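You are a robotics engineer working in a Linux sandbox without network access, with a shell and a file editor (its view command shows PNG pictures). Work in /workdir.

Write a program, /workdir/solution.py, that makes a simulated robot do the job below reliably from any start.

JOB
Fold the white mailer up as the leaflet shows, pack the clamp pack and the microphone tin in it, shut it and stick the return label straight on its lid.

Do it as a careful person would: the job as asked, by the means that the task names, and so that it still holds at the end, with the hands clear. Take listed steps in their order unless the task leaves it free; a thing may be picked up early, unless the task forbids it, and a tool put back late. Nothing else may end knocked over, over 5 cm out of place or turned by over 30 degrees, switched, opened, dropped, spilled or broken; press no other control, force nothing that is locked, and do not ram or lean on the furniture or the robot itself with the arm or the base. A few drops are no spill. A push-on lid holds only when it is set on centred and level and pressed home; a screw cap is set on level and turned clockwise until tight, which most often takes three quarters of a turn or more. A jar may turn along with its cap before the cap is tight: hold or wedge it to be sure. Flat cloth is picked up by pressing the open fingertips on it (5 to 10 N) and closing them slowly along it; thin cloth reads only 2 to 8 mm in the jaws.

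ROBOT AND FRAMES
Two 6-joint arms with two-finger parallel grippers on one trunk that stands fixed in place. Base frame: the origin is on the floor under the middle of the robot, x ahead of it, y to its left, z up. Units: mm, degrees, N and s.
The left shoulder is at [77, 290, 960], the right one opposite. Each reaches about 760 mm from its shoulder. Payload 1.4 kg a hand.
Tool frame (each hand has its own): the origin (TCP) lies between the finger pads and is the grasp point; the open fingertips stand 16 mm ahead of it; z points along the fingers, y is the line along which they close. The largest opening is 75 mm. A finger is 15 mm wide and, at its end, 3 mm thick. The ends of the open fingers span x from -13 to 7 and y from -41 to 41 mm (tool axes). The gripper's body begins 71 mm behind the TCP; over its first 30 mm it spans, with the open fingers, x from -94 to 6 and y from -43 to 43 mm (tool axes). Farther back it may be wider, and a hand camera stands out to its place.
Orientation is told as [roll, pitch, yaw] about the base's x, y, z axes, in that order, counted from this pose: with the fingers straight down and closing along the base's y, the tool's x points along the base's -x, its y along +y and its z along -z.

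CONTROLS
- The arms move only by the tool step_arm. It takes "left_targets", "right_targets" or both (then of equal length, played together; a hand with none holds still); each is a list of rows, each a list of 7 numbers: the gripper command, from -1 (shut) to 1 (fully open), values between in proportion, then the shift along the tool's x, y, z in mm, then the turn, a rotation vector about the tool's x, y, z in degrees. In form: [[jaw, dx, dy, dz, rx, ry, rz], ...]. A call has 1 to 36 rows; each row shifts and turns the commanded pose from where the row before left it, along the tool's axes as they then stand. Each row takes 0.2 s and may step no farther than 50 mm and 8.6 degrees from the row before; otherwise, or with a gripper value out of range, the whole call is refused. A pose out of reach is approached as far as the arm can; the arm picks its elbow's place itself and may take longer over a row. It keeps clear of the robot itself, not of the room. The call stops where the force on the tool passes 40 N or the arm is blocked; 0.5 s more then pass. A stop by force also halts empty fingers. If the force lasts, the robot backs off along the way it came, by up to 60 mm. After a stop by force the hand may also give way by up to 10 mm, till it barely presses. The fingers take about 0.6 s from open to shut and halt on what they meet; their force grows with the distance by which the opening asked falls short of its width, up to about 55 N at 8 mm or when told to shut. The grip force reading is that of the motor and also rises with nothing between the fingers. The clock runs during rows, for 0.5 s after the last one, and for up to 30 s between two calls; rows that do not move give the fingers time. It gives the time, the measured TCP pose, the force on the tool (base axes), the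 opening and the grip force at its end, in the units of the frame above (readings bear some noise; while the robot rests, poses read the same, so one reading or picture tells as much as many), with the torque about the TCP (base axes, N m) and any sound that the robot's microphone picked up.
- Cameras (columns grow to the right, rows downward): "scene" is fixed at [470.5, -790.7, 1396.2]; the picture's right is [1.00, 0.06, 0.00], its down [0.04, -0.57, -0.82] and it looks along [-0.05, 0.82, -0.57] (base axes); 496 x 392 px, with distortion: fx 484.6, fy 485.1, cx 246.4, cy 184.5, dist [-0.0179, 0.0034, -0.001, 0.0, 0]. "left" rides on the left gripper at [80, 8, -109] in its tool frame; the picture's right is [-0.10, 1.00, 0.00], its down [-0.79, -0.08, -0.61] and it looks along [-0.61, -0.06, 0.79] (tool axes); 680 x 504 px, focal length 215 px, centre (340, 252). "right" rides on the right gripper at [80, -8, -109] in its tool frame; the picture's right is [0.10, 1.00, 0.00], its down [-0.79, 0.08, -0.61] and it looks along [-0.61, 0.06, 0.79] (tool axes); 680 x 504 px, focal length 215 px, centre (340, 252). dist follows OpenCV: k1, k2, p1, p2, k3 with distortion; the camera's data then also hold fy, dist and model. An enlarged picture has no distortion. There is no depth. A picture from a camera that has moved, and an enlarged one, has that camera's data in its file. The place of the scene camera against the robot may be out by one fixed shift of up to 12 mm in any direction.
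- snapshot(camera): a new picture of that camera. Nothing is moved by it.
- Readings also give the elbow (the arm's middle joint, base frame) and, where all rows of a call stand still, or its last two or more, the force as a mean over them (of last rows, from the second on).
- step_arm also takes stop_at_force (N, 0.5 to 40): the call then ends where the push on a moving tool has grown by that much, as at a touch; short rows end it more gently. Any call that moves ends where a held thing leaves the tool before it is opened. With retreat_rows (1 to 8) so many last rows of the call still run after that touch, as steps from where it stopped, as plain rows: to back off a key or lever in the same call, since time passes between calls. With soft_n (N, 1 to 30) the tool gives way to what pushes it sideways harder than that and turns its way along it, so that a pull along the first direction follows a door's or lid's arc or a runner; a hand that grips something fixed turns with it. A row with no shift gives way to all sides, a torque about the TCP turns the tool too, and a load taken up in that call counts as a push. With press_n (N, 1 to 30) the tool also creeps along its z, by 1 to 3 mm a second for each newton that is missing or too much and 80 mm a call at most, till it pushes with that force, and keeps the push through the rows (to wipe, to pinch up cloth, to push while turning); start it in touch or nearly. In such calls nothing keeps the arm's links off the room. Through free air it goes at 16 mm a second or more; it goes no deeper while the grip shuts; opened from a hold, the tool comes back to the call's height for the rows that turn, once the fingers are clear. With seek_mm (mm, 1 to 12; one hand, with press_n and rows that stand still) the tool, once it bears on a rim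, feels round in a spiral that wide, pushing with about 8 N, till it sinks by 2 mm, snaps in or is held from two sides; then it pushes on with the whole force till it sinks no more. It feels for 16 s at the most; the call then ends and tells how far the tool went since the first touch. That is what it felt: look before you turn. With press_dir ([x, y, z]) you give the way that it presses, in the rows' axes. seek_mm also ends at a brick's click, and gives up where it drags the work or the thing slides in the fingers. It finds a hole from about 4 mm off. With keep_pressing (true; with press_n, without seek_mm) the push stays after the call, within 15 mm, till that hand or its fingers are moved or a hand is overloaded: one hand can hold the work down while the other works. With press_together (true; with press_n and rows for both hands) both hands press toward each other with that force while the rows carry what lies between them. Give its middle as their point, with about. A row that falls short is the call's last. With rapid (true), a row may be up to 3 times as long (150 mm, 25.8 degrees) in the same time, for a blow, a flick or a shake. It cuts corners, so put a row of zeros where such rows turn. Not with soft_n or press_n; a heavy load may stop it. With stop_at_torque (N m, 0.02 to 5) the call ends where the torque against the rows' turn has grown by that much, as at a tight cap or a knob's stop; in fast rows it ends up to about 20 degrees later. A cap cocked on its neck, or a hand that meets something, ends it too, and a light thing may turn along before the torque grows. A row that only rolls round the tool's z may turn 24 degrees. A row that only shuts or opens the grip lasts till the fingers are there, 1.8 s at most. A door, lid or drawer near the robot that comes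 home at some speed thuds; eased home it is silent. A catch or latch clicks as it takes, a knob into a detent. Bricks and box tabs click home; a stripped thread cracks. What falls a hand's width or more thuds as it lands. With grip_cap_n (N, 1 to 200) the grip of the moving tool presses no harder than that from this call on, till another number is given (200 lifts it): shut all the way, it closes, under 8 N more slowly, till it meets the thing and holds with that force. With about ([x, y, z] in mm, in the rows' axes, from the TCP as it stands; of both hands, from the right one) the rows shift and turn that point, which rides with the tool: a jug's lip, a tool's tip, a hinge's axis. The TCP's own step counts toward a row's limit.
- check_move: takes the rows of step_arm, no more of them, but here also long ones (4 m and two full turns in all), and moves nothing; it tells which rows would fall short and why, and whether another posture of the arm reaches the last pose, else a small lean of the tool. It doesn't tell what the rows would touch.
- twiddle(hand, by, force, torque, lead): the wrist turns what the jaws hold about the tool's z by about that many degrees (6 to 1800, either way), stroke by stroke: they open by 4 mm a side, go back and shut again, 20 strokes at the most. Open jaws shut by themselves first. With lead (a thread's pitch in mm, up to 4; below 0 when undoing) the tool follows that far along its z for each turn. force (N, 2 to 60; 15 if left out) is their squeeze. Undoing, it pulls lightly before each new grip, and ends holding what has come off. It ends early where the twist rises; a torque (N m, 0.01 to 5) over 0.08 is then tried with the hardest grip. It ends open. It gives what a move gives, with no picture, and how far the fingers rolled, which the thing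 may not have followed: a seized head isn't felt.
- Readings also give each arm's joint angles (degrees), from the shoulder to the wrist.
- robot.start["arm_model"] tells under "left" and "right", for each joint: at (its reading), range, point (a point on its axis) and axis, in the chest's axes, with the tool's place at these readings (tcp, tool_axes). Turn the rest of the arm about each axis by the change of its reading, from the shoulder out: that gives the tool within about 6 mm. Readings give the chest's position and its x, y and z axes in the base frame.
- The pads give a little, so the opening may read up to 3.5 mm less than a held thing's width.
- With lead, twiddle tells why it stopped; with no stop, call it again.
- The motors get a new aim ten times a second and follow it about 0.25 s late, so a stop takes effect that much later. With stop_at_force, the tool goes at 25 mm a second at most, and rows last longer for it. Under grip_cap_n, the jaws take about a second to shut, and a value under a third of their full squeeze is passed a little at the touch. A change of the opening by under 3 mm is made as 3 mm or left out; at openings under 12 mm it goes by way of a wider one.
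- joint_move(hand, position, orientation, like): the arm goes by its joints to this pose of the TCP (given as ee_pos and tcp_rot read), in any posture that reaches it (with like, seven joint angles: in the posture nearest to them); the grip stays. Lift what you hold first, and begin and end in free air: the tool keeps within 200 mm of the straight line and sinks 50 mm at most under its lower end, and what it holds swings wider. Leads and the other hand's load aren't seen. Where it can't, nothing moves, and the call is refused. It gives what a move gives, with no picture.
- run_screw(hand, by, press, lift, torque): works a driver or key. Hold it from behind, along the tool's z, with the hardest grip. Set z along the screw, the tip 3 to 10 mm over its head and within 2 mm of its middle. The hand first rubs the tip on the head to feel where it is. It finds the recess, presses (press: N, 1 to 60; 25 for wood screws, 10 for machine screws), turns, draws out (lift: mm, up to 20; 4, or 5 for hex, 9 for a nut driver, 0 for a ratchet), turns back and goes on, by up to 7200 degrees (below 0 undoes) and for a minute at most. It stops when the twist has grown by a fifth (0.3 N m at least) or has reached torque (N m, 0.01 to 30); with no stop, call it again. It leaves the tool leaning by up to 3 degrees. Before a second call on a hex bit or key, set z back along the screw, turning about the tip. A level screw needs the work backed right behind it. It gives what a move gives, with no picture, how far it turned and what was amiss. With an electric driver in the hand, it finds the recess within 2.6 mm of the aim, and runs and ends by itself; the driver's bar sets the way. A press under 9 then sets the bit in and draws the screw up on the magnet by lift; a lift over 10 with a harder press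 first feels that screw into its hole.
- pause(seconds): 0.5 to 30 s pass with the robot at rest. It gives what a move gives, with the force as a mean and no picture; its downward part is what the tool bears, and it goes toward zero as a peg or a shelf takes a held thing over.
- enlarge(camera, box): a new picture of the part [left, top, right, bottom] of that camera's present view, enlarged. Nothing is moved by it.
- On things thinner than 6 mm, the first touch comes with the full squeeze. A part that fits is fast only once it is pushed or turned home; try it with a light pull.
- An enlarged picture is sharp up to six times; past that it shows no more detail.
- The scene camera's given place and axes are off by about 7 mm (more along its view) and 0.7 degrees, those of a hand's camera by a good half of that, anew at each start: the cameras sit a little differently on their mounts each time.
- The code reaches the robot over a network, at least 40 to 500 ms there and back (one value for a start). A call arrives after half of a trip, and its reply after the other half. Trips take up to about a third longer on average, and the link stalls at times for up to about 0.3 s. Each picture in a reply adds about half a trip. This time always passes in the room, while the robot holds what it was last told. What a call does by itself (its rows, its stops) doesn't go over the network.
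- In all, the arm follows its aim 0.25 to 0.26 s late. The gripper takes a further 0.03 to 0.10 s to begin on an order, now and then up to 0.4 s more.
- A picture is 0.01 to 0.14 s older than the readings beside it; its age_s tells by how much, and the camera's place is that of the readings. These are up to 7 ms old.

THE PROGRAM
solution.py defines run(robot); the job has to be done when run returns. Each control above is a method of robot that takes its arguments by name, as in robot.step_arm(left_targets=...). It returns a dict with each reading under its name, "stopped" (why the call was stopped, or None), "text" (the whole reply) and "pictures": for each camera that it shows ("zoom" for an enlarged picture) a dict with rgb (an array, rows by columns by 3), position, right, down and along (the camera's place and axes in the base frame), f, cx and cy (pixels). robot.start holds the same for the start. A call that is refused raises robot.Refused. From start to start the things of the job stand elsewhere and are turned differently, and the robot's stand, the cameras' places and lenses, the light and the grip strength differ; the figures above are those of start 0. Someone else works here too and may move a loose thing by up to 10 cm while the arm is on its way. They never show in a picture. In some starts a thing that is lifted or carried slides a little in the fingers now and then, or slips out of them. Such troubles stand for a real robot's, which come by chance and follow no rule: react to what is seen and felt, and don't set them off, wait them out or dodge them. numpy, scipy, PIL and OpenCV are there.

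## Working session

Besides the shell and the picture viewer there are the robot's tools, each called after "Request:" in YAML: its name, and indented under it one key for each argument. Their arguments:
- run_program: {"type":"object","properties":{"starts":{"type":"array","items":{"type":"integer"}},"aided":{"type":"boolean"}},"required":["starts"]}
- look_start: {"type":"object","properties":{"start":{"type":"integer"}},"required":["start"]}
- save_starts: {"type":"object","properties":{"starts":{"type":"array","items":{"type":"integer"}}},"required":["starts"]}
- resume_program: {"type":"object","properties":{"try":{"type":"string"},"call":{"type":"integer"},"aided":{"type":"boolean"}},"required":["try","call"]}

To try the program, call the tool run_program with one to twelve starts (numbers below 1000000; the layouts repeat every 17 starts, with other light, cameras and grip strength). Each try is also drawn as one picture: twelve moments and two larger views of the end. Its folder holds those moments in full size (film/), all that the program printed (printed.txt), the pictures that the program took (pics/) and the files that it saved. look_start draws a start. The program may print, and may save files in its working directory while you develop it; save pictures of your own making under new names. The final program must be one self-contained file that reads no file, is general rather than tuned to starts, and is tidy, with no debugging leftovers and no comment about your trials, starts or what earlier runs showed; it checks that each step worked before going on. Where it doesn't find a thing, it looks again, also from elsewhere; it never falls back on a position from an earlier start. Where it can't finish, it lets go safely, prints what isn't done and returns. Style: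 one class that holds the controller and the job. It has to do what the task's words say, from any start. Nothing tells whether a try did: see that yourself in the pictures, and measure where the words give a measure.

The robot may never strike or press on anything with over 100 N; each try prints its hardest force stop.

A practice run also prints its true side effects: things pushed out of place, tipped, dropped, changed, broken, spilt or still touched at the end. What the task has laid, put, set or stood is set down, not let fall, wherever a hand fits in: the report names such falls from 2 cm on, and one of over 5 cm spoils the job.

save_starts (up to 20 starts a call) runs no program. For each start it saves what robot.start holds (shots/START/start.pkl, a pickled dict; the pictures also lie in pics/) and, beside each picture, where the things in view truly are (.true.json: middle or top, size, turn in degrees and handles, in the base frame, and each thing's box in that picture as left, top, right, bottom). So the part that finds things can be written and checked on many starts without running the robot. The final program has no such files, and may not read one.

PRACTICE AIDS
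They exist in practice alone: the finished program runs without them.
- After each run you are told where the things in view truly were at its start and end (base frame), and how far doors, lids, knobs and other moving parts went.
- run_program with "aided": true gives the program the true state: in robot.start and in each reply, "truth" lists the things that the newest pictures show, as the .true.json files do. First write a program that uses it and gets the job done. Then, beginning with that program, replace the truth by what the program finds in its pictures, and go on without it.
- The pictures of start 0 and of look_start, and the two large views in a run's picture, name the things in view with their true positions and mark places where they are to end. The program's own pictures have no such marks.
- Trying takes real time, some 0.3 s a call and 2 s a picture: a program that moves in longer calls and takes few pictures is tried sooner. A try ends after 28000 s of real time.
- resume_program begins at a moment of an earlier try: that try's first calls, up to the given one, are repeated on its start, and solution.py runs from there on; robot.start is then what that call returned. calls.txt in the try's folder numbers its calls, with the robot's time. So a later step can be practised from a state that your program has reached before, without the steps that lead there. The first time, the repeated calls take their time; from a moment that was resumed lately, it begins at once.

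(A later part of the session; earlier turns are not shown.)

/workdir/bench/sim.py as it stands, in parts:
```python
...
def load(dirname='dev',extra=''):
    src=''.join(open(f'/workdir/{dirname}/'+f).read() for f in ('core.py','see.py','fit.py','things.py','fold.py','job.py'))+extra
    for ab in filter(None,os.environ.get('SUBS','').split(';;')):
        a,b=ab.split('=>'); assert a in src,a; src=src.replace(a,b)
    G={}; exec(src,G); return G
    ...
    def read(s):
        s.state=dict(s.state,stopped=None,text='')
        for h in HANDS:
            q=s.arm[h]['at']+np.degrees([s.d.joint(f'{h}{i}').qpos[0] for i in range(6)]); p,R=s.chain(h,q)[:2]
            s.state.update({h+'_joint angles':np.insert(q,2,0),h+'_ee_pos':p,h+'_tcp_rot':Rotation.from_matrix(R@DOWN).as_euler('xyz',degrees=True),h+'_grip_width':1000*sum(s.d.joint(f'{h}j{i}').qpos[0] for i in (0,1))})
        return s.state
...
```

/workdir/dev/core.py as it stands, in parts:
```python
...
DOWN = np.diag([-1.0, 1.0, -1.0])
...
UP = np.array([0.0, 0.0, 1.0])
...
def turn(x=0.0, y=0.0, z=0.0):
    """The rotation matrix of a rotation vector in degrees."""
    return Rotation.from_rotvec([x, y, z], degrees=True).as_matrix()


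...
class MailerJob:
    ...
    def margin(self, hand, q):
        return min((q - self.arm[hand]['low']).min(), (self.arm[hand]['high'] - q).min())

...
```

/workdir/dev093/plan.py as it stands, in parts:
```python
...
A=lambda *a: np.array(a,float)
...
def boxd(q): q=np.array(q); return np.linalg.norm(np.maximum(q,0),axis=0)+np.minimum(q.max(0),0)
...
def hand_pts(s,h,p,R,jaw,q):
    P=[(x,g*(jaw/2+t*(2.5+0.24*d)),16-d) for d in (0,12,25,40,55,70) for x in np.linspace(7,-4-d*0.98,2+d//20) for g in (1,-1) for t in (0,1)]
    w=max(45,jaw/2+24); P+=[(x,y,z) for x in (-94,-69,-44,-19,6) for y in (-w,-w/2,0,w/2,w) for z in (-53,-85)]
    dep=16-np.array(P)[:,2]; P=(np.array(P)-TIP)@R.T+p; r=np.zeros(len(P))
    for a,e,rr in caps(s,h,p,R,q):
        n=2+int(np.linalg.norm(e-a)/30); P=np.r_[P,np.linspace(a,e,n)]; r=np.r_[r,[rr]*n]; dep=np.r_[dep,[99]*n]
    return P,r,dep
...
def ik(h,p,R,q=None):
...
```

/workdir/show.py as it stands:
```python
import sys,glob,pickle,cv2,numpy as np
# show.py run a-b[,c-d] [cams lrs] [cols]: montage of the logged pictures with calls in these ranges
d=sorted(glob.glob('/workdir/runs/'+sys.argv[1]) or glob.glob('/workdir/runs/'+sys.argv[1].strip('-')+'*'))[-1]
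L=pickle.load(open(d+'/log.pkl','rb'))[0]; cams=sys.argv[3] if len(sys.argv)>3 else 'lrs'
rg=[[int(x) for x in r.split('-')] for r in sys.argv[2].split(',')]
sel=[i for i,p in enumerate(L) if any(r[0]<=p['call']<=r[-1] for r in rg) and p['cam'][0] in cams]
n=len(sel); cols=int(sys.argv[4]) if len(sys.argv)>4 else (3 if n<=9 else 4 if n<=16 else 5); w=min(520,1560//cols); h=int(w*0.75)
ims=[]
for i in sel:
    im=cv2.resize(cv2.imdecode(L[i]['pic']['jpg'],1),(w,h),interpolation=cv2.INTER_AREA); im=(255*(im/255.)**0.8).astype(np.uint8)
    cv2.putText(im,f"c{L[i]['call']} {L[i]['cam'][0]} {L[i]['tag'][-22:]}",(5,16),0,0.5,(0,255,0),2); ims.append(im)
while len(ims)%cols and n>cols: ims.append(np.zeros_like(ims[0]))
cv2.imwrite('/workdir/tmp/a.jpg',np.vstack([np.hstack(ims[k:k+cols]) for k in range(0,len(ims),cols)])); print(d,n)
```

```bash
cd /workdir && python3 show.py 097_start163 724-742 lr 3 && ls runs/097_start163/pics | tail -60 | head -40 | tr '\n' ' '; cat dry.py; cat dev/devtools.py
```

```text
/workdir/runs/097_start163 3
752_zoom.json 752_zoom.png 754_zoom.json 754_zoom.png 766_zoom.json 766_zoom.png 768_zoom.json 768_zoom.png 771_zoom.json 771_zoom.png 773_zoom.json 773_zoom.png 776_right.json 776_right.png 778_right.json 778_right.png 780_right.json 780_right.png 786_zoom.json 786_zoom.png 796_zoom.json 796_zoom.png 802_zoom.json 802_zoom.png 804_zoom.json 804_zoom.png 806_zoom.json 806_zoom.png 808_zoom.json 808_zoom.png 810_right.json 810_right.png 817_zoom.json 817_zoom.png 819_zoom.json 819_zoom.png 821_zoom.json 821_zoom.png 823_zoom.json 823_zoom.png # dry.py layout[,layout] [lim] [exp.py]: run the job on a perfect fake robot, report clearances per call
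import sys,types,traceback
exec(open('/workdir/dev/plan.py').read())
src=''.join(open('/workdir/dev/'+f).read() for f in ('core.py','see.py','fit.py','things.py','fold.py','job.py','devtools.py'))+'\nMARK=""\n'+open(sys.argv[3] if len(sys.argv)>3 else '/workdir/dev/all.py').read()
G={}; exec(src,G); ROOMS=pickle.load(open('/workdir/tmp/rooms.pkl','rb'))
def short(a): return {v:a[k] for k,v in G['SHORT'].items()}
class Dry(G['MailerJob']):
    lim=float(sys.argv[2]) if len(sys.argv)>2 else 4
    def __init__(d,k):
        d.q={}; d.ncall=0; d.out={}; d.k=k
        super().__init__(Rb); d.state=dict(d.state); d.room,d.T,d.box_p,d.box_R=ROOMS[k]; d.obst=[]
        t=d.T['return label']; M=turn(z=(t['yaw']+180)%180-90); d.lab=(A(*t['centre']),M); d.obst.append(('feeder',d.lab[0]+M@A(41,0,-38),M,A(60,59,37.5)))
        a,b=[A(*d.T[n]['centre']) for n in ('clamp pack','microphone tin')]; M=turn(z=np.degrees(np.arctan2(*(a-b)[1::-1])))
        d.obst+=[('tray',(a+b)/2-A(0,0,8),M,A(100,55,4)),('pack',a,M,A(22,28,8.5)),('tin',b,M,A(23,23,8.5))]
        for h in HANDS: d.goal[h]=d.full(d.park(h)); d.q[h]=ik(h,*d.park(h))[0]
        d.cur={h:(*d.tip(h),0) for h in HANDS}
    def joints(d,h): return d.q[h] if h in d.q else super().joints(h)
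    def tip(d,h): return d.goal[h][:2] if hasattr(d,'goal') else super().tip(h)
    def body(d,P,r): return min((boxd([P[:,0]-165,np.abs(P[:,2]-875)-15,np.abs(P[:,1])-420])-r)[:-16].min(),(boxd([np.hypot(P[:,0]-60,np.abs(P[:,1])-300)-55,np.abs(P[:,2]-950)-70])-r)[:-22].min())
    def hindrance(d,h,poses):
        T=d.track(h,poses,40,8); q=d.joints(h)
        for p,R,j in T or []:
            q=d.solve(h,p,R,q)[0]
            if d.body(*hand_pts(s,h,p+R@TIP,R,j,q)[:2])<8: return 'body'
        return 'out of reach' if T is None else ''
    def move(d,left=None,right=None,jaw=None,step=30.,swing=7.,rest=0,**o):
        st=[f for f in traceback.extract_stack()[1:-1] if f.name not in('go','achieve','settle','attempt')]; where=' '.join(f.name for f in st[-2:])+f':{st[-1].lineno}'
        d.ncall+=1; d.jaw.update(jaw or {}); paths={h:d.off_body(h,p) for h,p in zip(HANDS,(left,right)) if p}; T={h:d.track(h,p,step,swing) for h,p in paths.items()}; w={}
        for h in T:
            if T[h] is None: w[h[0]+'UNREACH']=-[k for k in range(len(paths[h])) if d.track(h,paths[h][:k+1],step,swing) is None][0]; T[h]=[]; d.q[h]=ik(h,*paths[h][-1][:2])[0]
        s.box_p,s.box_R=d.box_p,d.box_R; n=max([len(t) for t in T.values()]+[0])
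        X=card(short(d.angle)); names=np.concatenate([[n]*len(x) for n,x in X.items()]); Xw=np.concatenate(list(X.values()))
        for k in range(n):
            for h in T:
                if T[h]:
                    p,R,j=T[h][min(k,len(T[h])-1)]; d.q[h]=d.solve(h,p,R,d.joints(h))[0]; d.cur[h]=(p+R@TIP,R,j)
            for h in T if (n-1-k)%2==0 else []:
                o_=G['OTHER'][h]; P,r,dep=hand_pts(s,h,*d.cur[h],d.joints(h)); f,b,_=hand_sdf(s,o_,*d.goal[o_][:2],d.jaw[o_],d.joints(o_),P) if o_ not in T else hand_sdf(s,o_,*d.cur[o_],d.joints(o_),P)
                c=[('arm',(np.minimum(f,b)-r).min()-(0 if 'label' in where or 'lid' in where else 18)),('board',d.body(P,r)-4),('joint',d.margin(h,d.joints(h))+1)]
                c+=[(nm,(boxd((np.abs((P-c0)@M)-hs).T)-r).min()) for nm,c0,M,hs in d.obst if not any(x in where for x in ('pick','take_label','put_in','set_down'))]
                if st[-1].name in ('aside','back_up','guide','lift','over_flap','stick_label','take_label','show_label','pick','find') or 'back=' in (st[-1].line or ''):
                    f,b,_=hand_sdf(s,h,*d.cur[h],d.joints(h),Xw); c.append((':'+names[np.minimum(f+4,b).argmin()],np.minimum(f+4,b).min()))
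                for nm,v in c: w[h[0]+nm]=min(w.get(h[0]+nm,999),v)
        for h in paths:
            d.goal[h]=d.full(paths[h][-1]); d.jaw[h]=d.cur[h][2]; d.cur[h]=(*d.goal[h][:2],d.jaw[h])
        for h in HANDS: d.state[h+'_grip_width']=getattr(d,'w',51)
        for k,v in w.items():
            if v<d.lim: OUT.setdefault((where,k),{}).setdefault(d.k,[]).append(v)
    def say(d,*a):
        if 'trouble' in a[0] or 'STOP' in a[0]: print(d.k,a[0])
        if a[0]=='squeezed': d.clicks+=1
    def log(d,*a):
        if 'dodge' in a[0] or 'target' in a[0]: print(d.k,traceback.extract_stack()[-6].name,*a)
    def see(d,*a,**k):
        if 'flap' in a: d.angle['flap']=max(d.angle['flap'],45)
    def view(d,*a): return {}
    def look(d,*a): return {}
    look_at=look
    def calibrate(d):
        for h in HANDS: d.go(h,d.park(h))
    locate_blank=calibrate
    def steer(d,target,press): super().steer(target,press); d.box_p,d.box_R=target,np.eye(3)
    def match(d,pic,n,origin,*a):
        if len(a)>3: return 1,origin,0
        t=d.T[n]; return 1,A(*t['centre'][:2],origin[2]),(t['yaw'] if n!='return label' else (t['yaw']+180)%180-90)
    def refind(d,h,n,p,yaw):
        d.w=48 if 'tin' in n else 40 if abs((d.goal[h][1][:,1]@turn(z=yaw)[:,0]))<0.5 else 56; print(d.k,'grip 56') if d.w==56 and 'pack' in n else 0; return p,0
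    def is_packed(d,*a): return True
    def find_label(d,h): return d.find(h,'return label',815.5)[:2]
    def label_on_lid(d): d.inspect('lid'); return 0
OUT={}
for k in (range(17) if sys.argv[1]=='all' else eval('['+sys.argv[1]+']')):
    d=Dry(k)
    try: G['experiment'](d)
    except Exception as e: print(k,'ERR',e,[f'{f.name}:{f.lineno}' for f in traceback.extract_tb(e.__traceback__)][-4:])
for (where,k),v in OUT.items(): print(where,k,' '.join(f'{n}:{min(x):.0f}' for n,x in v.items()) if len(v)<7 else f'x{len(v)} {min(map(min,v.values())):.0f}..{max(map(min,v.values())):.0f}')

import pickle, base64, zlib, time
np.set_printoptions(precision=1, suppress=True, linewidth=200)
SHORT={'front':'F','back':'B','lid':'lid','flap':'flap','left front ear':'LFe','right front ear':'RFe','left back ear':'LBe','right back ear':'RBe','left outer':'Lo','right outer':'Ro','left top':'Lt','right top':'Rt','left inner':'Li','right inner':'Ri','left wing':'Lw','right wing':'Rw'}
HIST=[]; SEES=[]; MATCHES=[]; SNAP={}; PICS=[]; LINES=[]
def plain(k): return k.replace('white mailer ','').replace(' wall top',' top').replace(' wall','').replace('tuck ','').replace('lid wing','wing')
class Dev(MailerJob):
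    quality=0
    def __init__(s, robot):
        s.ncall=0; s.tag=''; s.known={}
        class W:
            def __getattr__(w, n):
                a=getattr(robot,n)
                if n in ('start','Refused'): return a
                def f(**k):
                    s.ncall+=1; r=a(**k)
                    if r.get('truth') is not None: s.truth=r['truth']
                    for line in r['text'].split('\n'):
                        if n!='check_move' and any(x in line for x in ('sound','heard','click','stopped','reach','thud')): s.log('   !',s.ncall,line[:130])
                    return r
                return f
        st=dict(robot.start)
        if 'arm_model' not in st or 'left' not in st.get('pictures',{}) or st['time']>0:
            s.robot=W(); s.state=st; s.truth=st.get('truth'); return
        super().__init__(W()); s.truth=st.get('truth')
    def log(s,*a): LINES.append(' '.join(str(x) for x in a))
    def on_look(s, camera, picture, reply):
        pic={k:v for k,v in picture.items() if k!='rgb'}; pic['jpg']=cv2.imencode('.jpg',picture['rgb'][...,::-1],[cv2.IMWRITE_JPEG_QUALITY,96,cv2.IMWRITE_JPEG_SAMPLING_FACTOR,cv2.IMWRITE_JPEG_SAMPLING_FACTOR_444])[1]
        import sys as _s; f=_s._getframe(); names=[]
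        while f: names.append(f.f_code.co_name); f=f.f_back
        s.tag=' '.join([n for n in names if n not in ('on_look','look','look_at','view','<listcomp>','<genexpr>')][:2][::-1])
        PICS.append(dict(tag=s.tag,call=s.ncall,cam=camera,pic=pic,truth=reply.get('truth'),box=(s.box_p,s.box_R),tips={h:s.tip(h) for h in HANDS},jaw={h:s.state[h+'_grip_width'] for h in HANDS},q={h:s.joints(h) for h in HANDS},ang=dict(s.angle),gauge=getattr(s,'gauge',None),grips=list(s.grips)))
    def move(s,*a,**k):
        try: super().move(*a,**k)
        finally:
            s.snap(); HIST.append(dict(call=s.ncall,r=None,cmd=dict(s.command),goal=dict(s.goal),state={k:v for k,v in s.state.items() if k not in ('pictures','truth')}))
    def T(s): return {plain(t['name']):t for t in s.truth or []}
    def ang(s):
        T=s.T(); o=' '.join(f"{v}={T[k]['now']:.0f}" for k,v in SHORT.items() if k in T and abs(T[k]['now'])>0.6)
        if 'white mailer' in T: c,y,t=s.true_box(); c=s.local(c); o+=f" |box {c[0]:.0f},{c[1]:.0f},{c[2]:.0f} y{(y-turn_of(s.box_R)[2]+90)%180-90:.0f} t{t}"
        return o
    def say(s, tag, *hands):
        o=f'{s.ncall:3d} {tag}'
        for h in hands:
            f=lambda a,d=0:','.join(f'{x:.{d}f}' for x in a); t=s.local(s.tip(h)[0])
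            o+=f" {h[0].upper()}({f(t)}) d({f(s.local(s.goal[h][0])-t)}) r({f(s.box_R.T@turn_of(s.goal[h][1]@s.tip(h)[1].T))}) F({f(s.box_R.T@s.force(h))}) w{s.state[h+'_grip_width']:.0f}"
        if tag[0]=='>': o+=f' @{s.box_p[0]:.0f},{s.box_p[1]:.0f},{turn_of(s.box_R)[2]:.0f}'
        s.log(o,s.ang()); s.snap()
    def zoom(s, P, half, cam='scene'): return s.look_at(cam,P,half) if cam!='scene' else s.look('scene')
    def gauged(s,p): g=getattr(s,'gauge',(0,A(0,0,0))); return turn(z=g[0])@np.array(p,float)+g[1]
    def true_box(s):
        m=s.T()['white mailer']; return s.gauged(m['centre']),m['yaw']+90+getattr(s,'gauge',(0,))[0],m['tilt']
    def calibrate(s):
        super().calibrate(); T={}
        for p in PICS[-3:]: T.update({t['name']:t for t in p['truth'] or []})
        if 'white mailer' in T:
            m=T['white mailer']; d=(turn_of(s.box_R)[2]-m['yaw']-90+90)%180-90; s.gauge=(d,np.r_[(s.box_p-turn(z=d)@np.array(m['centre']))[:2],0]); s.log('gauge %.1f'%d,s.box_p[:2]-m['centre'][:2])
        s.roomz=zlib.compress(np.clip(s.room,-99,99).astype(np.int8).tobytes()); s.snap()
    def gather(s,n):
        T={}
        for p in PICS[-n:]: T.update({plain(t['name']):t for t in p['truth'] or []})
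        s.truth=list(T.values()) or s.truth
    def see(s,pictures,*doubtful,play=180):
        n=len(pictures); SEES.append(dict(pics=list(range(len(PICS)-n,len(PICS))),doubt=doubtful,play=play,box=(s.box_p,s.box_R),ang=dict(s.angle))); s.gather(n); p0=s.box_p
        try: super().see(pictures,*doubtful,play=play)
        finally:
            T=s.T(); e=''
            if 'white mailer' in T: c,y,t=s.true_box(); c=s.local(c); e=f"err {c[0]:.0f},{c[1]:.0f},{(y-turn_of(s.box_R)[2]+90)%180-90:.0f}"
            s.log(f"{s.ncall:3d}   see q{s.quality:.2f} moved {np.linalg.norm(s.box_p-p0):.0f} {e}",' '.join(f"{SHORT[k]}={s.angle[k]:.0f}"+(f"/{T[k]['now']:.0f}" if k in T else '') for k in doubtful)); s.snap()
    def match(s,picture,name,*a):
        r=super().match(picture,name,*a); k=[i for i,p in enumerate(PICS) if p['pic']['p'] is picture['p']]
        MATCHES.append((k[-1] if k else None,name,a,r)); t=k and {t['name']:t for t in PICS[k[-1]]['truth'] or []}.get(name)
        if t: s.log(f"{s.ncall:3d}   match {name} {r[0]:.2f} err",s.box_R.T@(r[1]-s.gauged(t['centre'])),'true yaw %.0f tilt %.0f'%(t['yaw']+s.gauge[0]-turn_of(s.box_R)[2],t['tilt']))
        return r
    def force(s,h): return np.array(s.state[h+'_ft_force'])
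    def snap(s):
        d={k:v for k,v in s.__dict__.items() if k not in ('robot','state','truth','views','room','roomz','rim','carries')}
        d['grips']={h:getattr(b,'__name__','by_ear') for h,b in s.grips.items()}
        d['state']={k:v for k,v in s.state.items() if k not in ('pictures','truth','arm_model')}
        SNAP[s.ncall]=(zlib.compress(pickle.dumps(d)),getattr(s,'roomz',None))
    def restore(s,mark):
        d,s.roomz=mark; s.__dict__.update(pickle.loads(zlib.decompress(d))); s.views=[]; s.rim=s.blank_edges(); s.carries=np.array([[s.hangs_on(b,a) for b in PANELS] for a in PANELS])
        s.grips={h:getattr(s,b) for h,b in s.grips.items()}
        if s.roomz: s.room=np.frombuffer(zlib.decompress(s.roomz),np.int8).reshape(MAP.shape[:2]).astype(float)
def run(robot):
    s=Dev(robot)
    try:
        if MARK: s.restore(pickle.loads(base64.b64decode(MARK)))
        experiment(s)
    except Exception as e:
        import traceback; s.log('ERR',e,[f'{f.name}:{f.lineno}' for f in traceback.extract_tb(e.__traceback__)][2:])
    finally:
        pickle.dump((PICS,s.white,SEES,MATCHES),open('log.pkl','wb')); pickle.dump(SNAP,open('snap.pkl','wb')); pickle.dump((HIST,s.arm),open('hist.pkl','wb')); open('lines.txt','w').write('\n'.join(LINES)+'\n')
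def sd(a): return np.sin(np.radians(a))
def cd(a): return np.cos(np.radians(a))
A=lambda *a: np.array(a,float)
```

View /workdir/tmp/a.jpg

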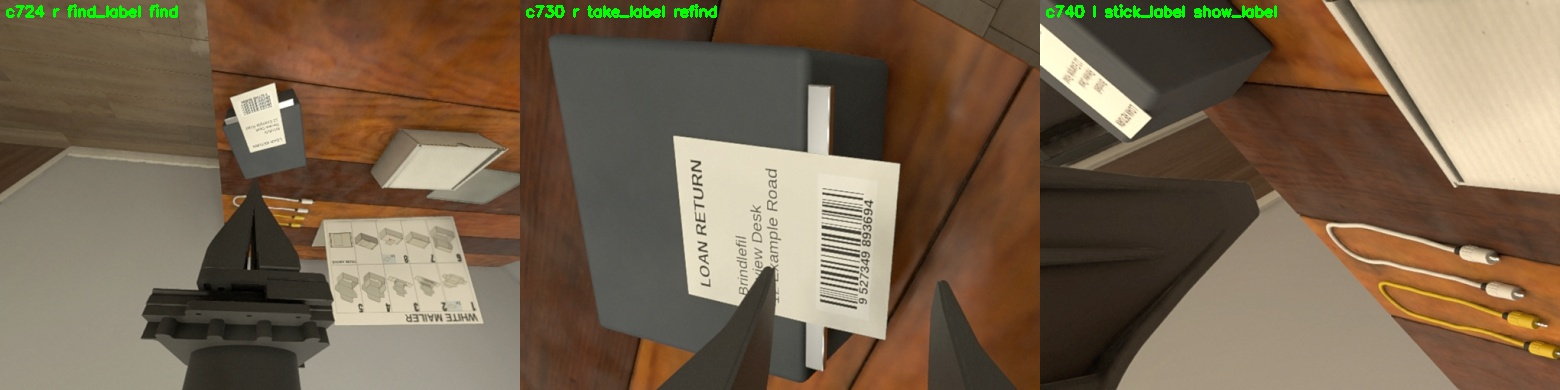

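```bash
cd /workdir && sed -n 1,125p dev/plan.py | cut -c1-220 | head -90; python3 - <<'E'
import pickle
R=pickle.load(open('/workdir/tmp/rooms.pkl','rb'))
for k in range(17):
    t=R[k][1]['return label']; print(k,[round(x) for x in t['centre']],round((t['yaw']+180)%180-90))
s=pickle.load(open('/workdir/shots/0/start.pkl','rb')); print(s['arm_model']['right']['range'])
E
cat dev/fit.py | sed -n 120,195p
```

```text
# offline design toolkit: exec(open('dev/plan.py').read())
import pickle,numpy as np,cv2
exec(''.join(open('/workdir/dev/'+f).read() for f in ('core.py','fit.py')))
np.set_printoptions(precision=1,suppress=True,linewidth=200)
A=lambda *a: np.array(a,float)
def sd(a): return np.sin(np.radians(a))
def cd(a): return np.cos(np.radians(a))
def mirror(poly): return poly+[(u,-v) for u,v in poly[::-1]]
PAN={'base':(None,(0,0),(0,0),mirror([(51.4,83.3),(-51.4,83.3)])),
 'F':('base',(-51.4,0),(-1,0),mirror([(-51.4,80.8),(-109,80.8)])),
 'B':('base',(51.4,0),(1,0),mirror([(108.6,80.8),(51.4,80.8)])),
 'lid':('B',(108.6,0),(1,0),mirror([(208.5,73.1),(108.6,73.1)])),
 'flap':('lid',(208.5,0),(1,0),mirror([(260.3,46),(254,61.2),(239,67.6),(208.5,67.6)]))}
for n,g in (('L',1),('R',-1)):
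    f=lambda poly:[(u,g*v) for u,v in poly][::g]
    PAN[n+'Fe']=('F',(0,80*g),(0,g),f([(-55,80),(-55,124),(-59.2,127.7),(-91.3,127.6),(-105.6,102.7),(-107,80)]))
    PAN[n+'Be']=('B',(0,80*g),(0,g),f([(107,80),(105.6,102.7),(91.3,127.6),(59.2,127.7),(55,124),(55,80)]))
    PAN[n+'o']=('base',(0,83.3*g),(0,g),f([(53.3,83.3),(53.3,140.3),(-53.3,140.3),(-53.3,83.3)]))
    PAN[n+'t']=(n+'o',(0,140.3*g),(0,g),f([(49.1,140.3),(49.1,147.1),(-49.1,147.1),(-49.1,140.3)]))
    PAN[n+'i']=(n+'t',(0,147.1*g),(0,g),f([(49,147.1),(45.9,202.5),(-45.9,202.5),(-49,147.1)]))
    PAN[n+'w']=('lid',(0,71.7*g),(0,g),f([(203,71.7),(185.5,120.4),(154.2,120.4),(130.8,104.6),(116,87.3),(110,71.7)]))
def frames(ang):
    out={}
    for n,(par,piv,o,poly) in PAN.items():
        if par is None: out[n]=(np.eye(3),np.zeros(3)); continue
        M=turn(*(ang.get(n,0)*np.cross(A(*o,0),A(0,0,1)))); c=A(*piv,1.5); R,t=out[par]
        out[n]=(R@M,t+R@(c-M@c))
    return out
def on(ang,n,u,v,z=1.5):
    R,t=frames(ang)[n]; return R@A(u,v,z)+t
PTS={}
for n,(par,piv,o,poly) in PAN.items():
    P=np.array(poly,np.float32); e=[a+(b-a)*k for a,b in zip(P,np.roll(P,-1,0)) for k in np.arange(0,1,4/max(4,np.linalg.norm(b-a)))]
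    g=[(u,v) for u in np.arange(P[:,0].min(),P[:,0].max(),6) for v in np.arange(P[:,1].min(),P[:,1].max(),6) if cv2.pointPolygonTest(P,(float(u),float(v)),False)>0]
    X=np.array(e+g); PTS[n]=np.c_[X,np.full(len(X),1.5)]
def seg(X,a,b):
    a=np.array(a,float); d=np.array(b,float)-a; t=np.clip((X-a)@d/(d@d+1e-9),0,1); return np.linalg.norm(X-a-t[:,None]*d,axis=1)
def boxd(q): q=np.array(q); return np.linalg.norm(np.maximum(q,0),axis=0)+np.minimum(q.max(0),0)
def finger_sdf(X,jaw):
    x,y,d=X[:,0],np.abs(X[:,1])-jaw/2,16-X[:,2]
    return boxd([np.maximum(-d,d-72),np.maximum(x-7,(-4-d*0.98-x)*0.714),np.maximum(-y,(y-2.5-0.24*d)*0.97)])
def caps(s,h,p,R,q):
    W=lambda *x:p+R@(A(*x)-TIP); g=SIDE[h]
    c=[(W(-44,0,-90),W(-44,0,-160),30),(W(-16,0,-122),W(70,8*g,-122),12),(W(80,8*g-10,-114),W(80,8*g+10,-114),20)]
    if q is not None:
        _,_,P,ax=s.chain(h,q); m=W(-44,0,-166)
        c+=[(m,P[3],34),(m,m+(P[4]-m)*1.9,32),(P[3]-ax[3]*20,P[3]+ax[3]*20,36),(P[3],P[2],40),(P[2],P[1],45)]
    return c
def hand_sdf(s,h,p,R,jaw,q,Xw,skip=0):
    X=(Xw-p)@R+TIP; f=finger_sdf(X,jaw)
    b=boxd([np.abs(X[:,0]+44)-50,np.abs(X[:,1])-max(45,jaw/2+24),np.abs(X[:,2]+69)-16])
    for a,e,r in caps(s,h,p,R,q): b=np.minimum(b,seg(Xw,a,e)-r)
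    return f,b,X
def hand_pts(s,h,p,R,jaw,q):
    P=[(x,g*(jaw/2+t*(2.5+0.24*d)),16-d) for d in (0,12,25,40,55,70) for x in np.linspace(7,-4-d*0.98,2+d//20) for g in (1,-1) for t in (0,1)]
    w=max(45,jaw/2+24); P+=[(x,y,z) for x in (-94,-69,-44,-19,6) for y in (-w,-w/2,0,w/2,w) for z in (-53,-85)]
    dep=16-np.array(P)[:,2]; P=(np.array(P)-TIP)@R.T+p; r=np.zeros(len(P))
    for a,e,rr in caps(s,h,p,R,q):
        n=2+int(np.linalg.norm(e-a)/30); P=np.r_[P,np.linspace(a,e,n)]; r=np.r_[r,[rr]*n]; dep=np.r_[dep,[99]*n]
    return P,r,dep
class Rb: start=pickle.load(open('/workdir/shots/0/start.pkl','rb'))
s=MailerJob(Rb); s.box_p=A(365,0,740); s.box_R=np.eye(3)
def ik(h,p,R,q=None):
    if q is None:
        best=None
        for roll in (0,-70,70):
            q0=s.arm[h]['at'].copy(); q0[1]=60;q0[2]=70;q0[3]=30; q0[5]=roll; r=s.solve(h,p-R@TIP,R,q0)
            if best is None or r[1]<best[1]-0.01: best=r
            if best[1]<0.1: break
        return best
    return s.solve(h,p-R@TIP,R,q)
def card(ang,pose=None):
    Fr=frames(ang); X={n:PTS[n]@R.T+t for n,(R,t) in Fr.items()}
    if pose: X={n:x@pose[0].T+pose[1] for n,x in X.items()}
    return {n:x@s.box_R.T+s.box_p for n,x in X.items()}
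def check(h,pl,R,jaw,ang,touch=(),other=None,q=None,near=14,pose=None,X=None):
    """pl in box frame; returns dict of clearances"""
    p=s.at(*pl); q,miss=ik(h,p,R,q); o={'miss':miss,'joint':s.margin(h,q) if miss<1 else -miss,'q':q}
    X=X or card(ang,pose); names=np.concatenate([[n]*len(x) for n,x in X.items()]); Xw=np.concatenate(list(X.values()))
    f,b,L=hand_sdf(s,h,p,R,jaw,q,Xw)
    t=np.isin(names,list(touch)); f=np.where(t,99,f)
    d=np.minimum(f,b)-1.5; k=d.argmin(); o['card']=d[k]; o['who']=names[k]+('f' if f[k]<b[k] else 'b')
    P,r,dep=hand_pts(s,h,p,R,jaw,q); m=dep>near
    o['table']=(P[m,2]-r[m]-743).min()
    o['board']=(boxd([P[:,0]-165,np.abs(P[:,2]-875)-15,np.abs(P[:,1])-420])-r)[:-16].min()
    if other:
        h2,pl2,R2,j2,q2=other; f,b,_=hand_sdf(s,h2,s.at(*pl2),R2,j2,q2,P); o['arm']=(np.minimum(f,b)-r).min()
    return o
def fmt(o): return ' '.join(f'{k}={v:.0f}' if k!='who' else f'({v})' for k,v in o.items() if k not in('q','miss'))
def ori(az,lean,roll):
0 [460, -315, 815] -11
1 [355, -299, 815] -2
2 [463, -249, 815] 16
3 [570, -364, 815] -13
4 [565, -445, 815] 14
5 [531, -323, 815] -28
6 [437, -373, 815] 7
7 [430, -322, 815] 2
8 [311, -373, 815] -21
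9 [431, -337, 815] -8
10 [330, -317, 815] 22
11 [330, -316, 815] -32
12 [355, -312, 815] -6
13 [417, -395, 815] 21
14 [557, -340, 815] -15
15 [360, -398, 815] 15
16 [298, -301, 815] 2
[[-148.0, 173.0], [-88.0, 118.0], [0.0, 0.0], [2.0, 175.0], [-88.0, 88.0], [2.0, 178.0], [-118.0, 118.0]]
            return [(scores[k], tried[k]) for k in peaks[:2]]
        found = [self.likeliest(pictures, tried[k], rest, play)[0] for k in peaks[:3 if self.hangs_on(rest[0], panel) else 1]]
        return sorted(found, key=itemgetter(0), reverse=True)

    def fit(self, pictures, doubtful, play, box_p, box_R, coarse=(20, 14, 10, 6, 4, 3)):
        """Fit the mailer's place and the doubtful panels to the pictures, from this pose; returns the agreement and the outcome."""
        known, outcomes = (self.box_p, self.box_R, self.angle), []
        pictures, self.box_p, self.box_R = [dict(picture) for picture in pictures], box_p, box_R
        self.refine(pictures, coarse, (), self.beyond(doubtful))
        place = self.box_p, self.box_R
        for _, self.angle in self.likeliest(pictures, self.angle, doubtful, play) if doubtful else [(0, self.angle)]:
            views, (self.box_p, self.box_R) = [dict(picture) for picture in pictures], place
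            for reaches in ((5, 3, 2, 2), (12, 8, 5, 3, 2, 2))[:1 + bool(doubtful)]:
                self.refine(views, reaches, doubtful, ())
                total, count = self.agreement(views, self.angle)
                angles = {**known[2], **{panel: self.angle[panel] for panel in ('front', 'back', *doubtful)}}
                outcomes.append((total, total / max(count, 30), self.box_p, self.box_R, angles))
        self.box_p, self.box_R, self.angle = known
        return max(outcomes, key=itemgetter(0))[1:]

    def search(self, pictures, doubtful):
        """Poses all round the mailer's last one that put its edges between card and wood, the best first."""
        shifts = np.stack(np.meshgrid(np.arange(-130, 131, 10), np.arange(-130, 131, 10), 0), -1).reshape(-1, 1, 3)
        views = [(picture, np.float32(self.tones(picture)[2]), *self.edges(picture, self.angle)) for picture in pictures]
        found = []
        for yaw in range(-48, 49, 6):
            score = np.zeros(len(shifts))
            for (picture, wood, P, across, weight, panel), (offset, worth) in product(views, ((-6, -2), (6, 1))):
                if len(P):
                    places = (P + offset * across - self.box_p) @ turn(z=yaw).T + self.box_p + shifts
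                    seen = np.nan_to_num(self.sample(wood, self.project(picture, places)), nan=0.5)
                    score += worth * seen @ (weight * ~np.isin(panel, self.beyond(doubtful)))
            found.append((score.max(), self.box_p + shifts[score.argmax(), 0], turn(z=yaw) @ self.box_R))
        return [pose[1:] for pose in sorted(found, key=lambda pose: -pose[0])[:4]]

    def look_at(self, hand, points, margin):
        """A picture that is enlarged to these points and a margin round them, as far as they are in view."""
        view = dict(self.lens[hand])
        view['p'], view['R'] = self.camera(hand)
        size = view['size']
        uv = np.clip(self.project(view, np.vstack([points + margin * way for way in np.r_[np.eye(3), -np.eye(3)]])), 0, size)
        half = size / 2 * np.clip((np.ptp(uv, axis=0) / size).max(), 0.2, 1)
        middle = np.clip((uv.min(0) + uv.max(0)) / 2, half, size - half)
        return self.look(hand, np.r_[middle - half, middle + half])

    def view(self, hand, margin=20.0):
        """A picture of the mailer, with its brightness and how much each pixel looks like card and like a gripper."""
        corners = [np.c_[panel[3], np.zeros(len(panel[3]))] @ R.T + t for panel, R, t in zip(PANELS.values(), *self.frames(self.angle))]
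        picture = self.look_at(hand, np.vstack(corners), margin)
        rgb = self.tones(picture)[0]
        cool, bright = np.clip(((rgb[..., 2] + 0.02) / (rgb[..., 0] + 0.02) - 0.55) / 0.2, 0, 1), np.clip((rgb[..., 0] - 0.2) / 0.08, 0, 1)
        picture['tones'] = np.dstack([np.log(rgb[..., 2] + 0.1), cool * bright, cv2.erode(cool * (1 - bright), np.ones((5, 5)))])
        return picture

    def see(self, pictures, *doubtful, play=180):
        """Take the mailer's place and the angles of the doubtful panels from these views, or else from wider ones."""
        start = doubtful, play, self.box_p, self.box_R
        best = self.fit(pictures, *start)
        if len(pictures) == 1 or best[0] < 0.3:
            best = max(best, self.fit(pictures, *start, coarse=()), key=itemgetter(0))
        if best[0] < 0.2:
            self.log('   poor fit %.2f' % best[0])
            wide = [self.view(h, 150) for h in HANDS if any(picture['camera'] == h for picture in pictures)]
            other = max((self.fit(wide, doubtful, play, *pose) for pose in self.search(wide, doubtful)), key=itemgetter(0))
            best = other if other[0] > best[0] + 0.05 else best
        self.quality = best[0]  # dev
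        if best[0] < 0.06:
            raise RuntimeError('the mailer does not look as it should')
        self.box_p, self.box_R, self.angle = best[1:]

    def confirm(self, *hands):
        """Make sure, just before the mailer is touched, that it still lies where it was seen."""
        p, R = self.box_p, self.box_R
        self.see([self.view(h) for h in hands])
        if np.linalg.norm(self.box_p - p) > 10 or abs(turn_of(R.T @ self.box_R)[2]) > 5:
            raise RuntimeError('the mailer has been moved')
```

```bash
cd /workdir && cat > tmp/labst.py <<'E'
import sys
exec(open('/workdir/dev/plan.py').read())
ROOMS=pickle.load(open('/workdir/tmp/rooms.pkl','rb'))
def body(P,r): return min((boxd([P[:,0]-165,np.abs(P[:,2]-875)-15,np.abs(P[:,1])-420])-r)[:-16].min(),(boxd([np.hypot(P[:,0]-60,np.abs(P[:,1])-300)-55,np.abs(P[:,2]-950)-70])-r)[:-22].min())
def m(h,poses,obst=None):
    q=None; w=99
    for p,R in poses:
        q,miss=ik(h,p,R,q)
        if miss>1: return -9
        P,r,dep=hand_pts(s,h,p,R,10,q); w=min(w,s.margin(h,q),body(P,r)-4)
        if obst: 
            c0,M,hs=obst; w=min(w,(boxd((np.abs((P-c0)@M)-hs).T)-r)[dep>20].min()+3,(P[:,2]-r-740)[dep>20].min())
    return w
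SK=range(-72,73,12)
lean=float(sys.argv[1])
print('skew       ',' '.join(f'{x:3d}' for x in SK))
for h,roll in (('right',90),('right',-90),('left',90),('left',-90)):
    print(h,roll)
    for nm,pl in (('mailer',[(-12,0,148),(13,0,126),(-30,0,66),(-75,0,94)]),):
        print(f'{nm:11s}',' '.join(f"{m(h,[(A(395,45,740)+x,turn(y=-45)@turn(x=-sk)@turn(z=roll)@DOWN) for x in pl],(A(395,45,769),np.eye(3),A(52,85,29))):3.0f}" for sk in SK))
    for k in (16,8,10,11,1,12,15,13,2,0,5,14,3,4):
        t=ROOMS[k][1]['return label']; M=turn(z=(t['yaw']+180)%180-90); c=A(*t['centre']); o=[]
        for sk in SK:
            R=M@turn(y=-lean)@turn(x=-sk)@turn(z=roll)@DOWN; p=c+M@A(-29,0,0); al=M@turn(y=-lean)@-UP
            o.append(m(h,[(p,R),(p-30*al,R),(p+A(0,0,75),R)],(c+M@A(41,0,-38),M,A(60,59,37.5))))
        if max(o)>0: print(f'{k:2d} {c[0]:3.0f} {c[1]:4.0f}',' '.join(f'{x:3.0f}' if x>0 else '  .' for x in o))
E
python3 tmp/labst.py 45
```

```text
skew        -72 -60 -48 -36 -24 -12   0  12  24  36  48  60  72
right 90
mailer       -1   7  10  13  16  18  20  14   0  -9  -9  -9  -9
 8 311 -373   .   .   .   .   .   .   .   2   8  13   5   0   .
11 330 -316   .   .   .   .   .   .   1  12  21  13   5   .   .
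 1 355 -299   .   .   .   .   .   .   .   6  16  13   5   0   .
12 355 -312   .   .   .   2   .   .   .   8  18  13   5   0   .
13 417 -395   .   .   .   .   .   .   .   .   4   3   5   0   .
 2 463 -249   .   .   .   .   7  17  18  19  21  13   5   0   .
 0 460 -315   .   .  15  17  16  18  22  29  21  13   5   0   .
 5 531 -323  13  18  23  27  31  34  35  29  21  13   .   .   .
14 557 -340   .  16  23  27  31  34  35  29  21  13   5   .   .
 3 570 -364   .   4  18  25  30  34  35  29  21  13   5   0   .
 4 565 -445   .   .   .   .   .   .   .   5  10  13   5   0   .
right -90
mailer       -9  -9  -9  -9  -9  -9  -9  -9  -9  -9  -9  -9  -9
10 330 -317   .   .   5  13   4   .   .   .   .   .   .   .   .
 1 355 -299   .   0   5  13  11   3   .   .   .   .   .   .   .
12 355 -312   .   0   5  13  10   2   .   .   .   .   .   .   .
15 360 -398   .   .   .  13  21  18  12  10   5   .   .   .   .
13 417 -395   .   .   .  12  21  29  35  27  16   8   3   1   .
 2 463 -249   .   0   5  13  21  29  24  19  17  19  16   .   .
 0 460 -315   .   0   5  13  21  18  16  17   6   .   .   .   .
 5 531 -323   .   0   5  13  15  11   4   .   .   .   .   .   .
14 557 -340   .   0   5  13  21  27  22  16   9   .   .   .   .
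 3 570 -364   .   0   5  13  21  29  27  22  16   7   .   .   .
 4 565 -445   .   .   .   .  21  29  35  34  31  27  23  18  13
left 90
mailer       -9  -9  -9  -9  -9  -9  -9  -9  -9   3  -5 -14 -22
11 330 -316   .   .   .   .   .   .   .   .   5   7   5   0   .
left -90
mailer       -9  -9  -9   3   9  14  20  18  16  13  10   7  -9
 8 311 -373   .   .   .   .   .   .   .   .   .   .   .   .   5
11 330 -316   .   .   .   .   .   .   .   .   .   5  15  18  13
 1 355 -299   .   .   .   .   .   .   .   .   .  11  12  13   4
12 355 -312   .   .   .   .   .   .   .   .   .  11  13  17  12
 2 463 -249   .   .   .   .   .   .   .   .   .  27  23  18  13
 0 460 -315   .   .   .   .   .   .   .   .   .  27  23  18  13
```

```bash
cd /workdir && python3 - <<'E'
src=open('tmp/labst.py').read().split('SK=range')[0]
exec(src)
SK=list(range(-84,85,12))
print('skew        ',' '.join(f'{x:3d}' for x in SK))
ok={}
for h,roll in (('right',90),('right',-90),('left',90),('left',-90)):
    for tilt in (30,45,60,75):
        o=[m(h,[(A(395,45,740)+x,turn(y=-tilt)@turn(x=-sk)@turn(z=roll)@DOWN) for x in [(-12,0,135),(-30,0,66),(-70,0,90)]],(A(395,45,769),np.eye(3),A(52,85,29))) for sk in SK]
        if max(o)>0: print(f'{h[0]} {roll:3d} {tilt:3d}   ',' '.join(f'{x:3.0f}' if x>0 else '  .' for x in o))
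for k in (16,10,15,13,8,4):
  for h,roll in (('right',90),('right',-90),('left',-90)):
    for lean in (30,38,45,55,70,85):
        t=ROOMS[k][1]['return label']; M=turn(z=(t['yaw']+180)%180-90); c=A(*t['centre']); o=[]
        for sk in SK:
            R=M@turn(y=-lean)@turn(x=-sk)@turn(z=roll)@DOWN; p=c+M@A(-29,0,0); al=M@turn(y=-lean)@-UP
            o.append(m(h,[(p,R),(p-30*al,R),(p+A(0,0,75),R)],(c+M@A(41,0,-38),M,A(60,59,37.5))))
        if max(o)>3: print(f'{k:2d} {h[0]} {roll:3d} {lean:3d}',' '.join(f'{x:3.0f}' if x>0 else '  .' for x in o))
E
```

```text
skew         -84 -72 -60 -48 -36 -24 -12   0  12  24  36  48  60  72  84
r  90  30      .   6  11  15  19  22  24  26  20   .   .   .   .   .   .
r  90  45      .   .   7  10  13  16  18  20  14   3   .   .   .   .   .
l  90  30      .   .   .   .   .   .   .   .   .   .   2   .   .   .   .
l  90  45      .   .   .   .   .   .   .   .   .   0   3   .   .   .   .
l -90  30      .   .   .   .   .  14  20  26  24  22  19  15  11   6   .
l -90  45      .   .   .   .   3   9  14  20  18  16  13  10   7   .   .
16 r  90  30   .   .   .   .   .   4   .   .   1   2   2   6   .   .   .
16 r -90  30   .   .   .   6   6   6   6   5   .   1   .   .   .   .   .
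16 r -90  38   .   .   .   5   .   .   .   .   .   .   .   .   .   .   .
16 l -90  30   .   .   .   .   .   .   .   .   .   .   5   3   3   .   .
10 r  90  30   .   .   .   .   .   .   .   .   2   .   3   .   .   .   .
10 r -90  30   .   .   .   6  12  20  27  20  11   4   .   .   7   .   .
10 r -90  38   .   .   .   5  13  21  12   3   .   .   .   .   .   .   .
10 r -90  45   .   .   .   5  13   4   .   .   .   .   .   .   .   .   .
10 l -90  30   .   .   .   .   .   .   .   .   .   .   .  21   8   .   .
10 l -90  38   .   .   .   .   .   .   .   .   .   .   .   9   .   .   .
15 r  90  30   .   .   .   .   .   .   .   .   .   7   6   6   .   .   .
15 r -90  30   .   .   .   .  12  20  27  34  24  16   9   5   3   5   .
15 r -90  38   .   .   .   0  13  21  28  30  19   9   .   .   .   .   .
15 r -90  45   .   .   .   .  13  21  18  12  10   5   .   .   .   .   .
15 r -90  55   .   .   .   .  14   .   .   .   .   .   .   .   .   .   .
15 r -90  70   .   .   .   .   8   .   .   .   .   .   .   .   .   .   .
15 l -90  30   .   .   .   .   .   .   .   .   .   .   .   .   .   8   .
13 r  90  30   .   .   .   .   .   .   .   .   .   3   9   6   .   .   .
13 r  90  38   .   .   .   .   .   .   .   .   .   3   8   5   1   .   .
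13 r  90  45   .   .   .   .   .   .   .   .   .   4   3   5   0   .   .
13 r -90  30   .   .   .   .   7  20  27  34  32  28  20  14  11  11   .
13 r -90  38   .   .   .   .  10  21  28  35  32  21  13   8   5   7   .
13 r -90  45   .   .   .   .  12  21  29  35  27  16   8   3   1   .   .
13 r -90  55   .   .   .   .  12  22  30  34  21  10   2   .   .   .   .
13 r -90  70   .   .   .   .   4  17  18  23   .   .   .   .   .   .   .
13 r -90  85   .   .   .   .   .   .   3   .   .   .   .   .   .   .   .
13 l -90  45   .   .   .   .   .   .   .   .   .   .   .   .   .   .   7
 8 r  90  30   .   .   .   .   3   7   7  10  16  20  12   6   .   .   .
 8 r  90  38   .   .   .   .   .   .   .   .  10  20  13   5   1   .   .
 8 r  90  45   .   .   .   .   .   .   .   .   2   8  13   5   0   .   .
 8 r -90  30   .   .   .   6   5   1   .   .   0   3   .   .   .   .   .
 8 l -90  30   .   .   .   .   .   .   .   .   .   .   .  20  16  11   .
 8 l -90  38   .   .   .   .   .   .   .   .   .   .   2   8  10  12   3
 8 l -90  45   .   .   .   .   .   .   .   .   .   .   .   .   .   5   7
 8 l -90  55   .   .   .   .   .   .   .   .   .   .   .   .   .   .   8
 8 l -90  70   .   .   .   .   .   .   .   .   .   .   .   .   .   .  10
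 4 r  90  30   .   .   .   .   .   .   .   .   3   7  10   6   .   .   .
 4 r  90  38   .   .   .   .   .   .   .   .   4   8  11   5   1   .   .
 4 r  90  45   .   .   .   .   .   .   .   .   5  10  13   5   0   .   .
 4 r  90  55   .   .   .   .   .   .   .   2   8  12  14   5   0   .   .
 4 r  90  70   .   .   .   .   .   .   0  10  14   8   6   7   1   .   .
 4 r  90  85   .   .   .   .   .   9   .   .   .   .   .   .   .   .   .
 4 r -90  30   .   .   .   .   .   5  27  34  32  29  25  21  16  11   .
 4 r -90  38   .   .   .   .   .  21  28  35  33  30  26  22  17  12   .
 4 r -90  45   .   .   .   .   .  21  29  35  34  31  27  23  18  13   .
 4 r -90  55   .   .   .   .   4  22  30  36  35  32  28  24  19  14   3
 4 r -90  70   .   .   .   .  14  18  27  38  28  17   8   2   .   .   .
 4 r -90  85   .   .   .   .   2   8  18   5   .   .   .   .   .   .   .
```

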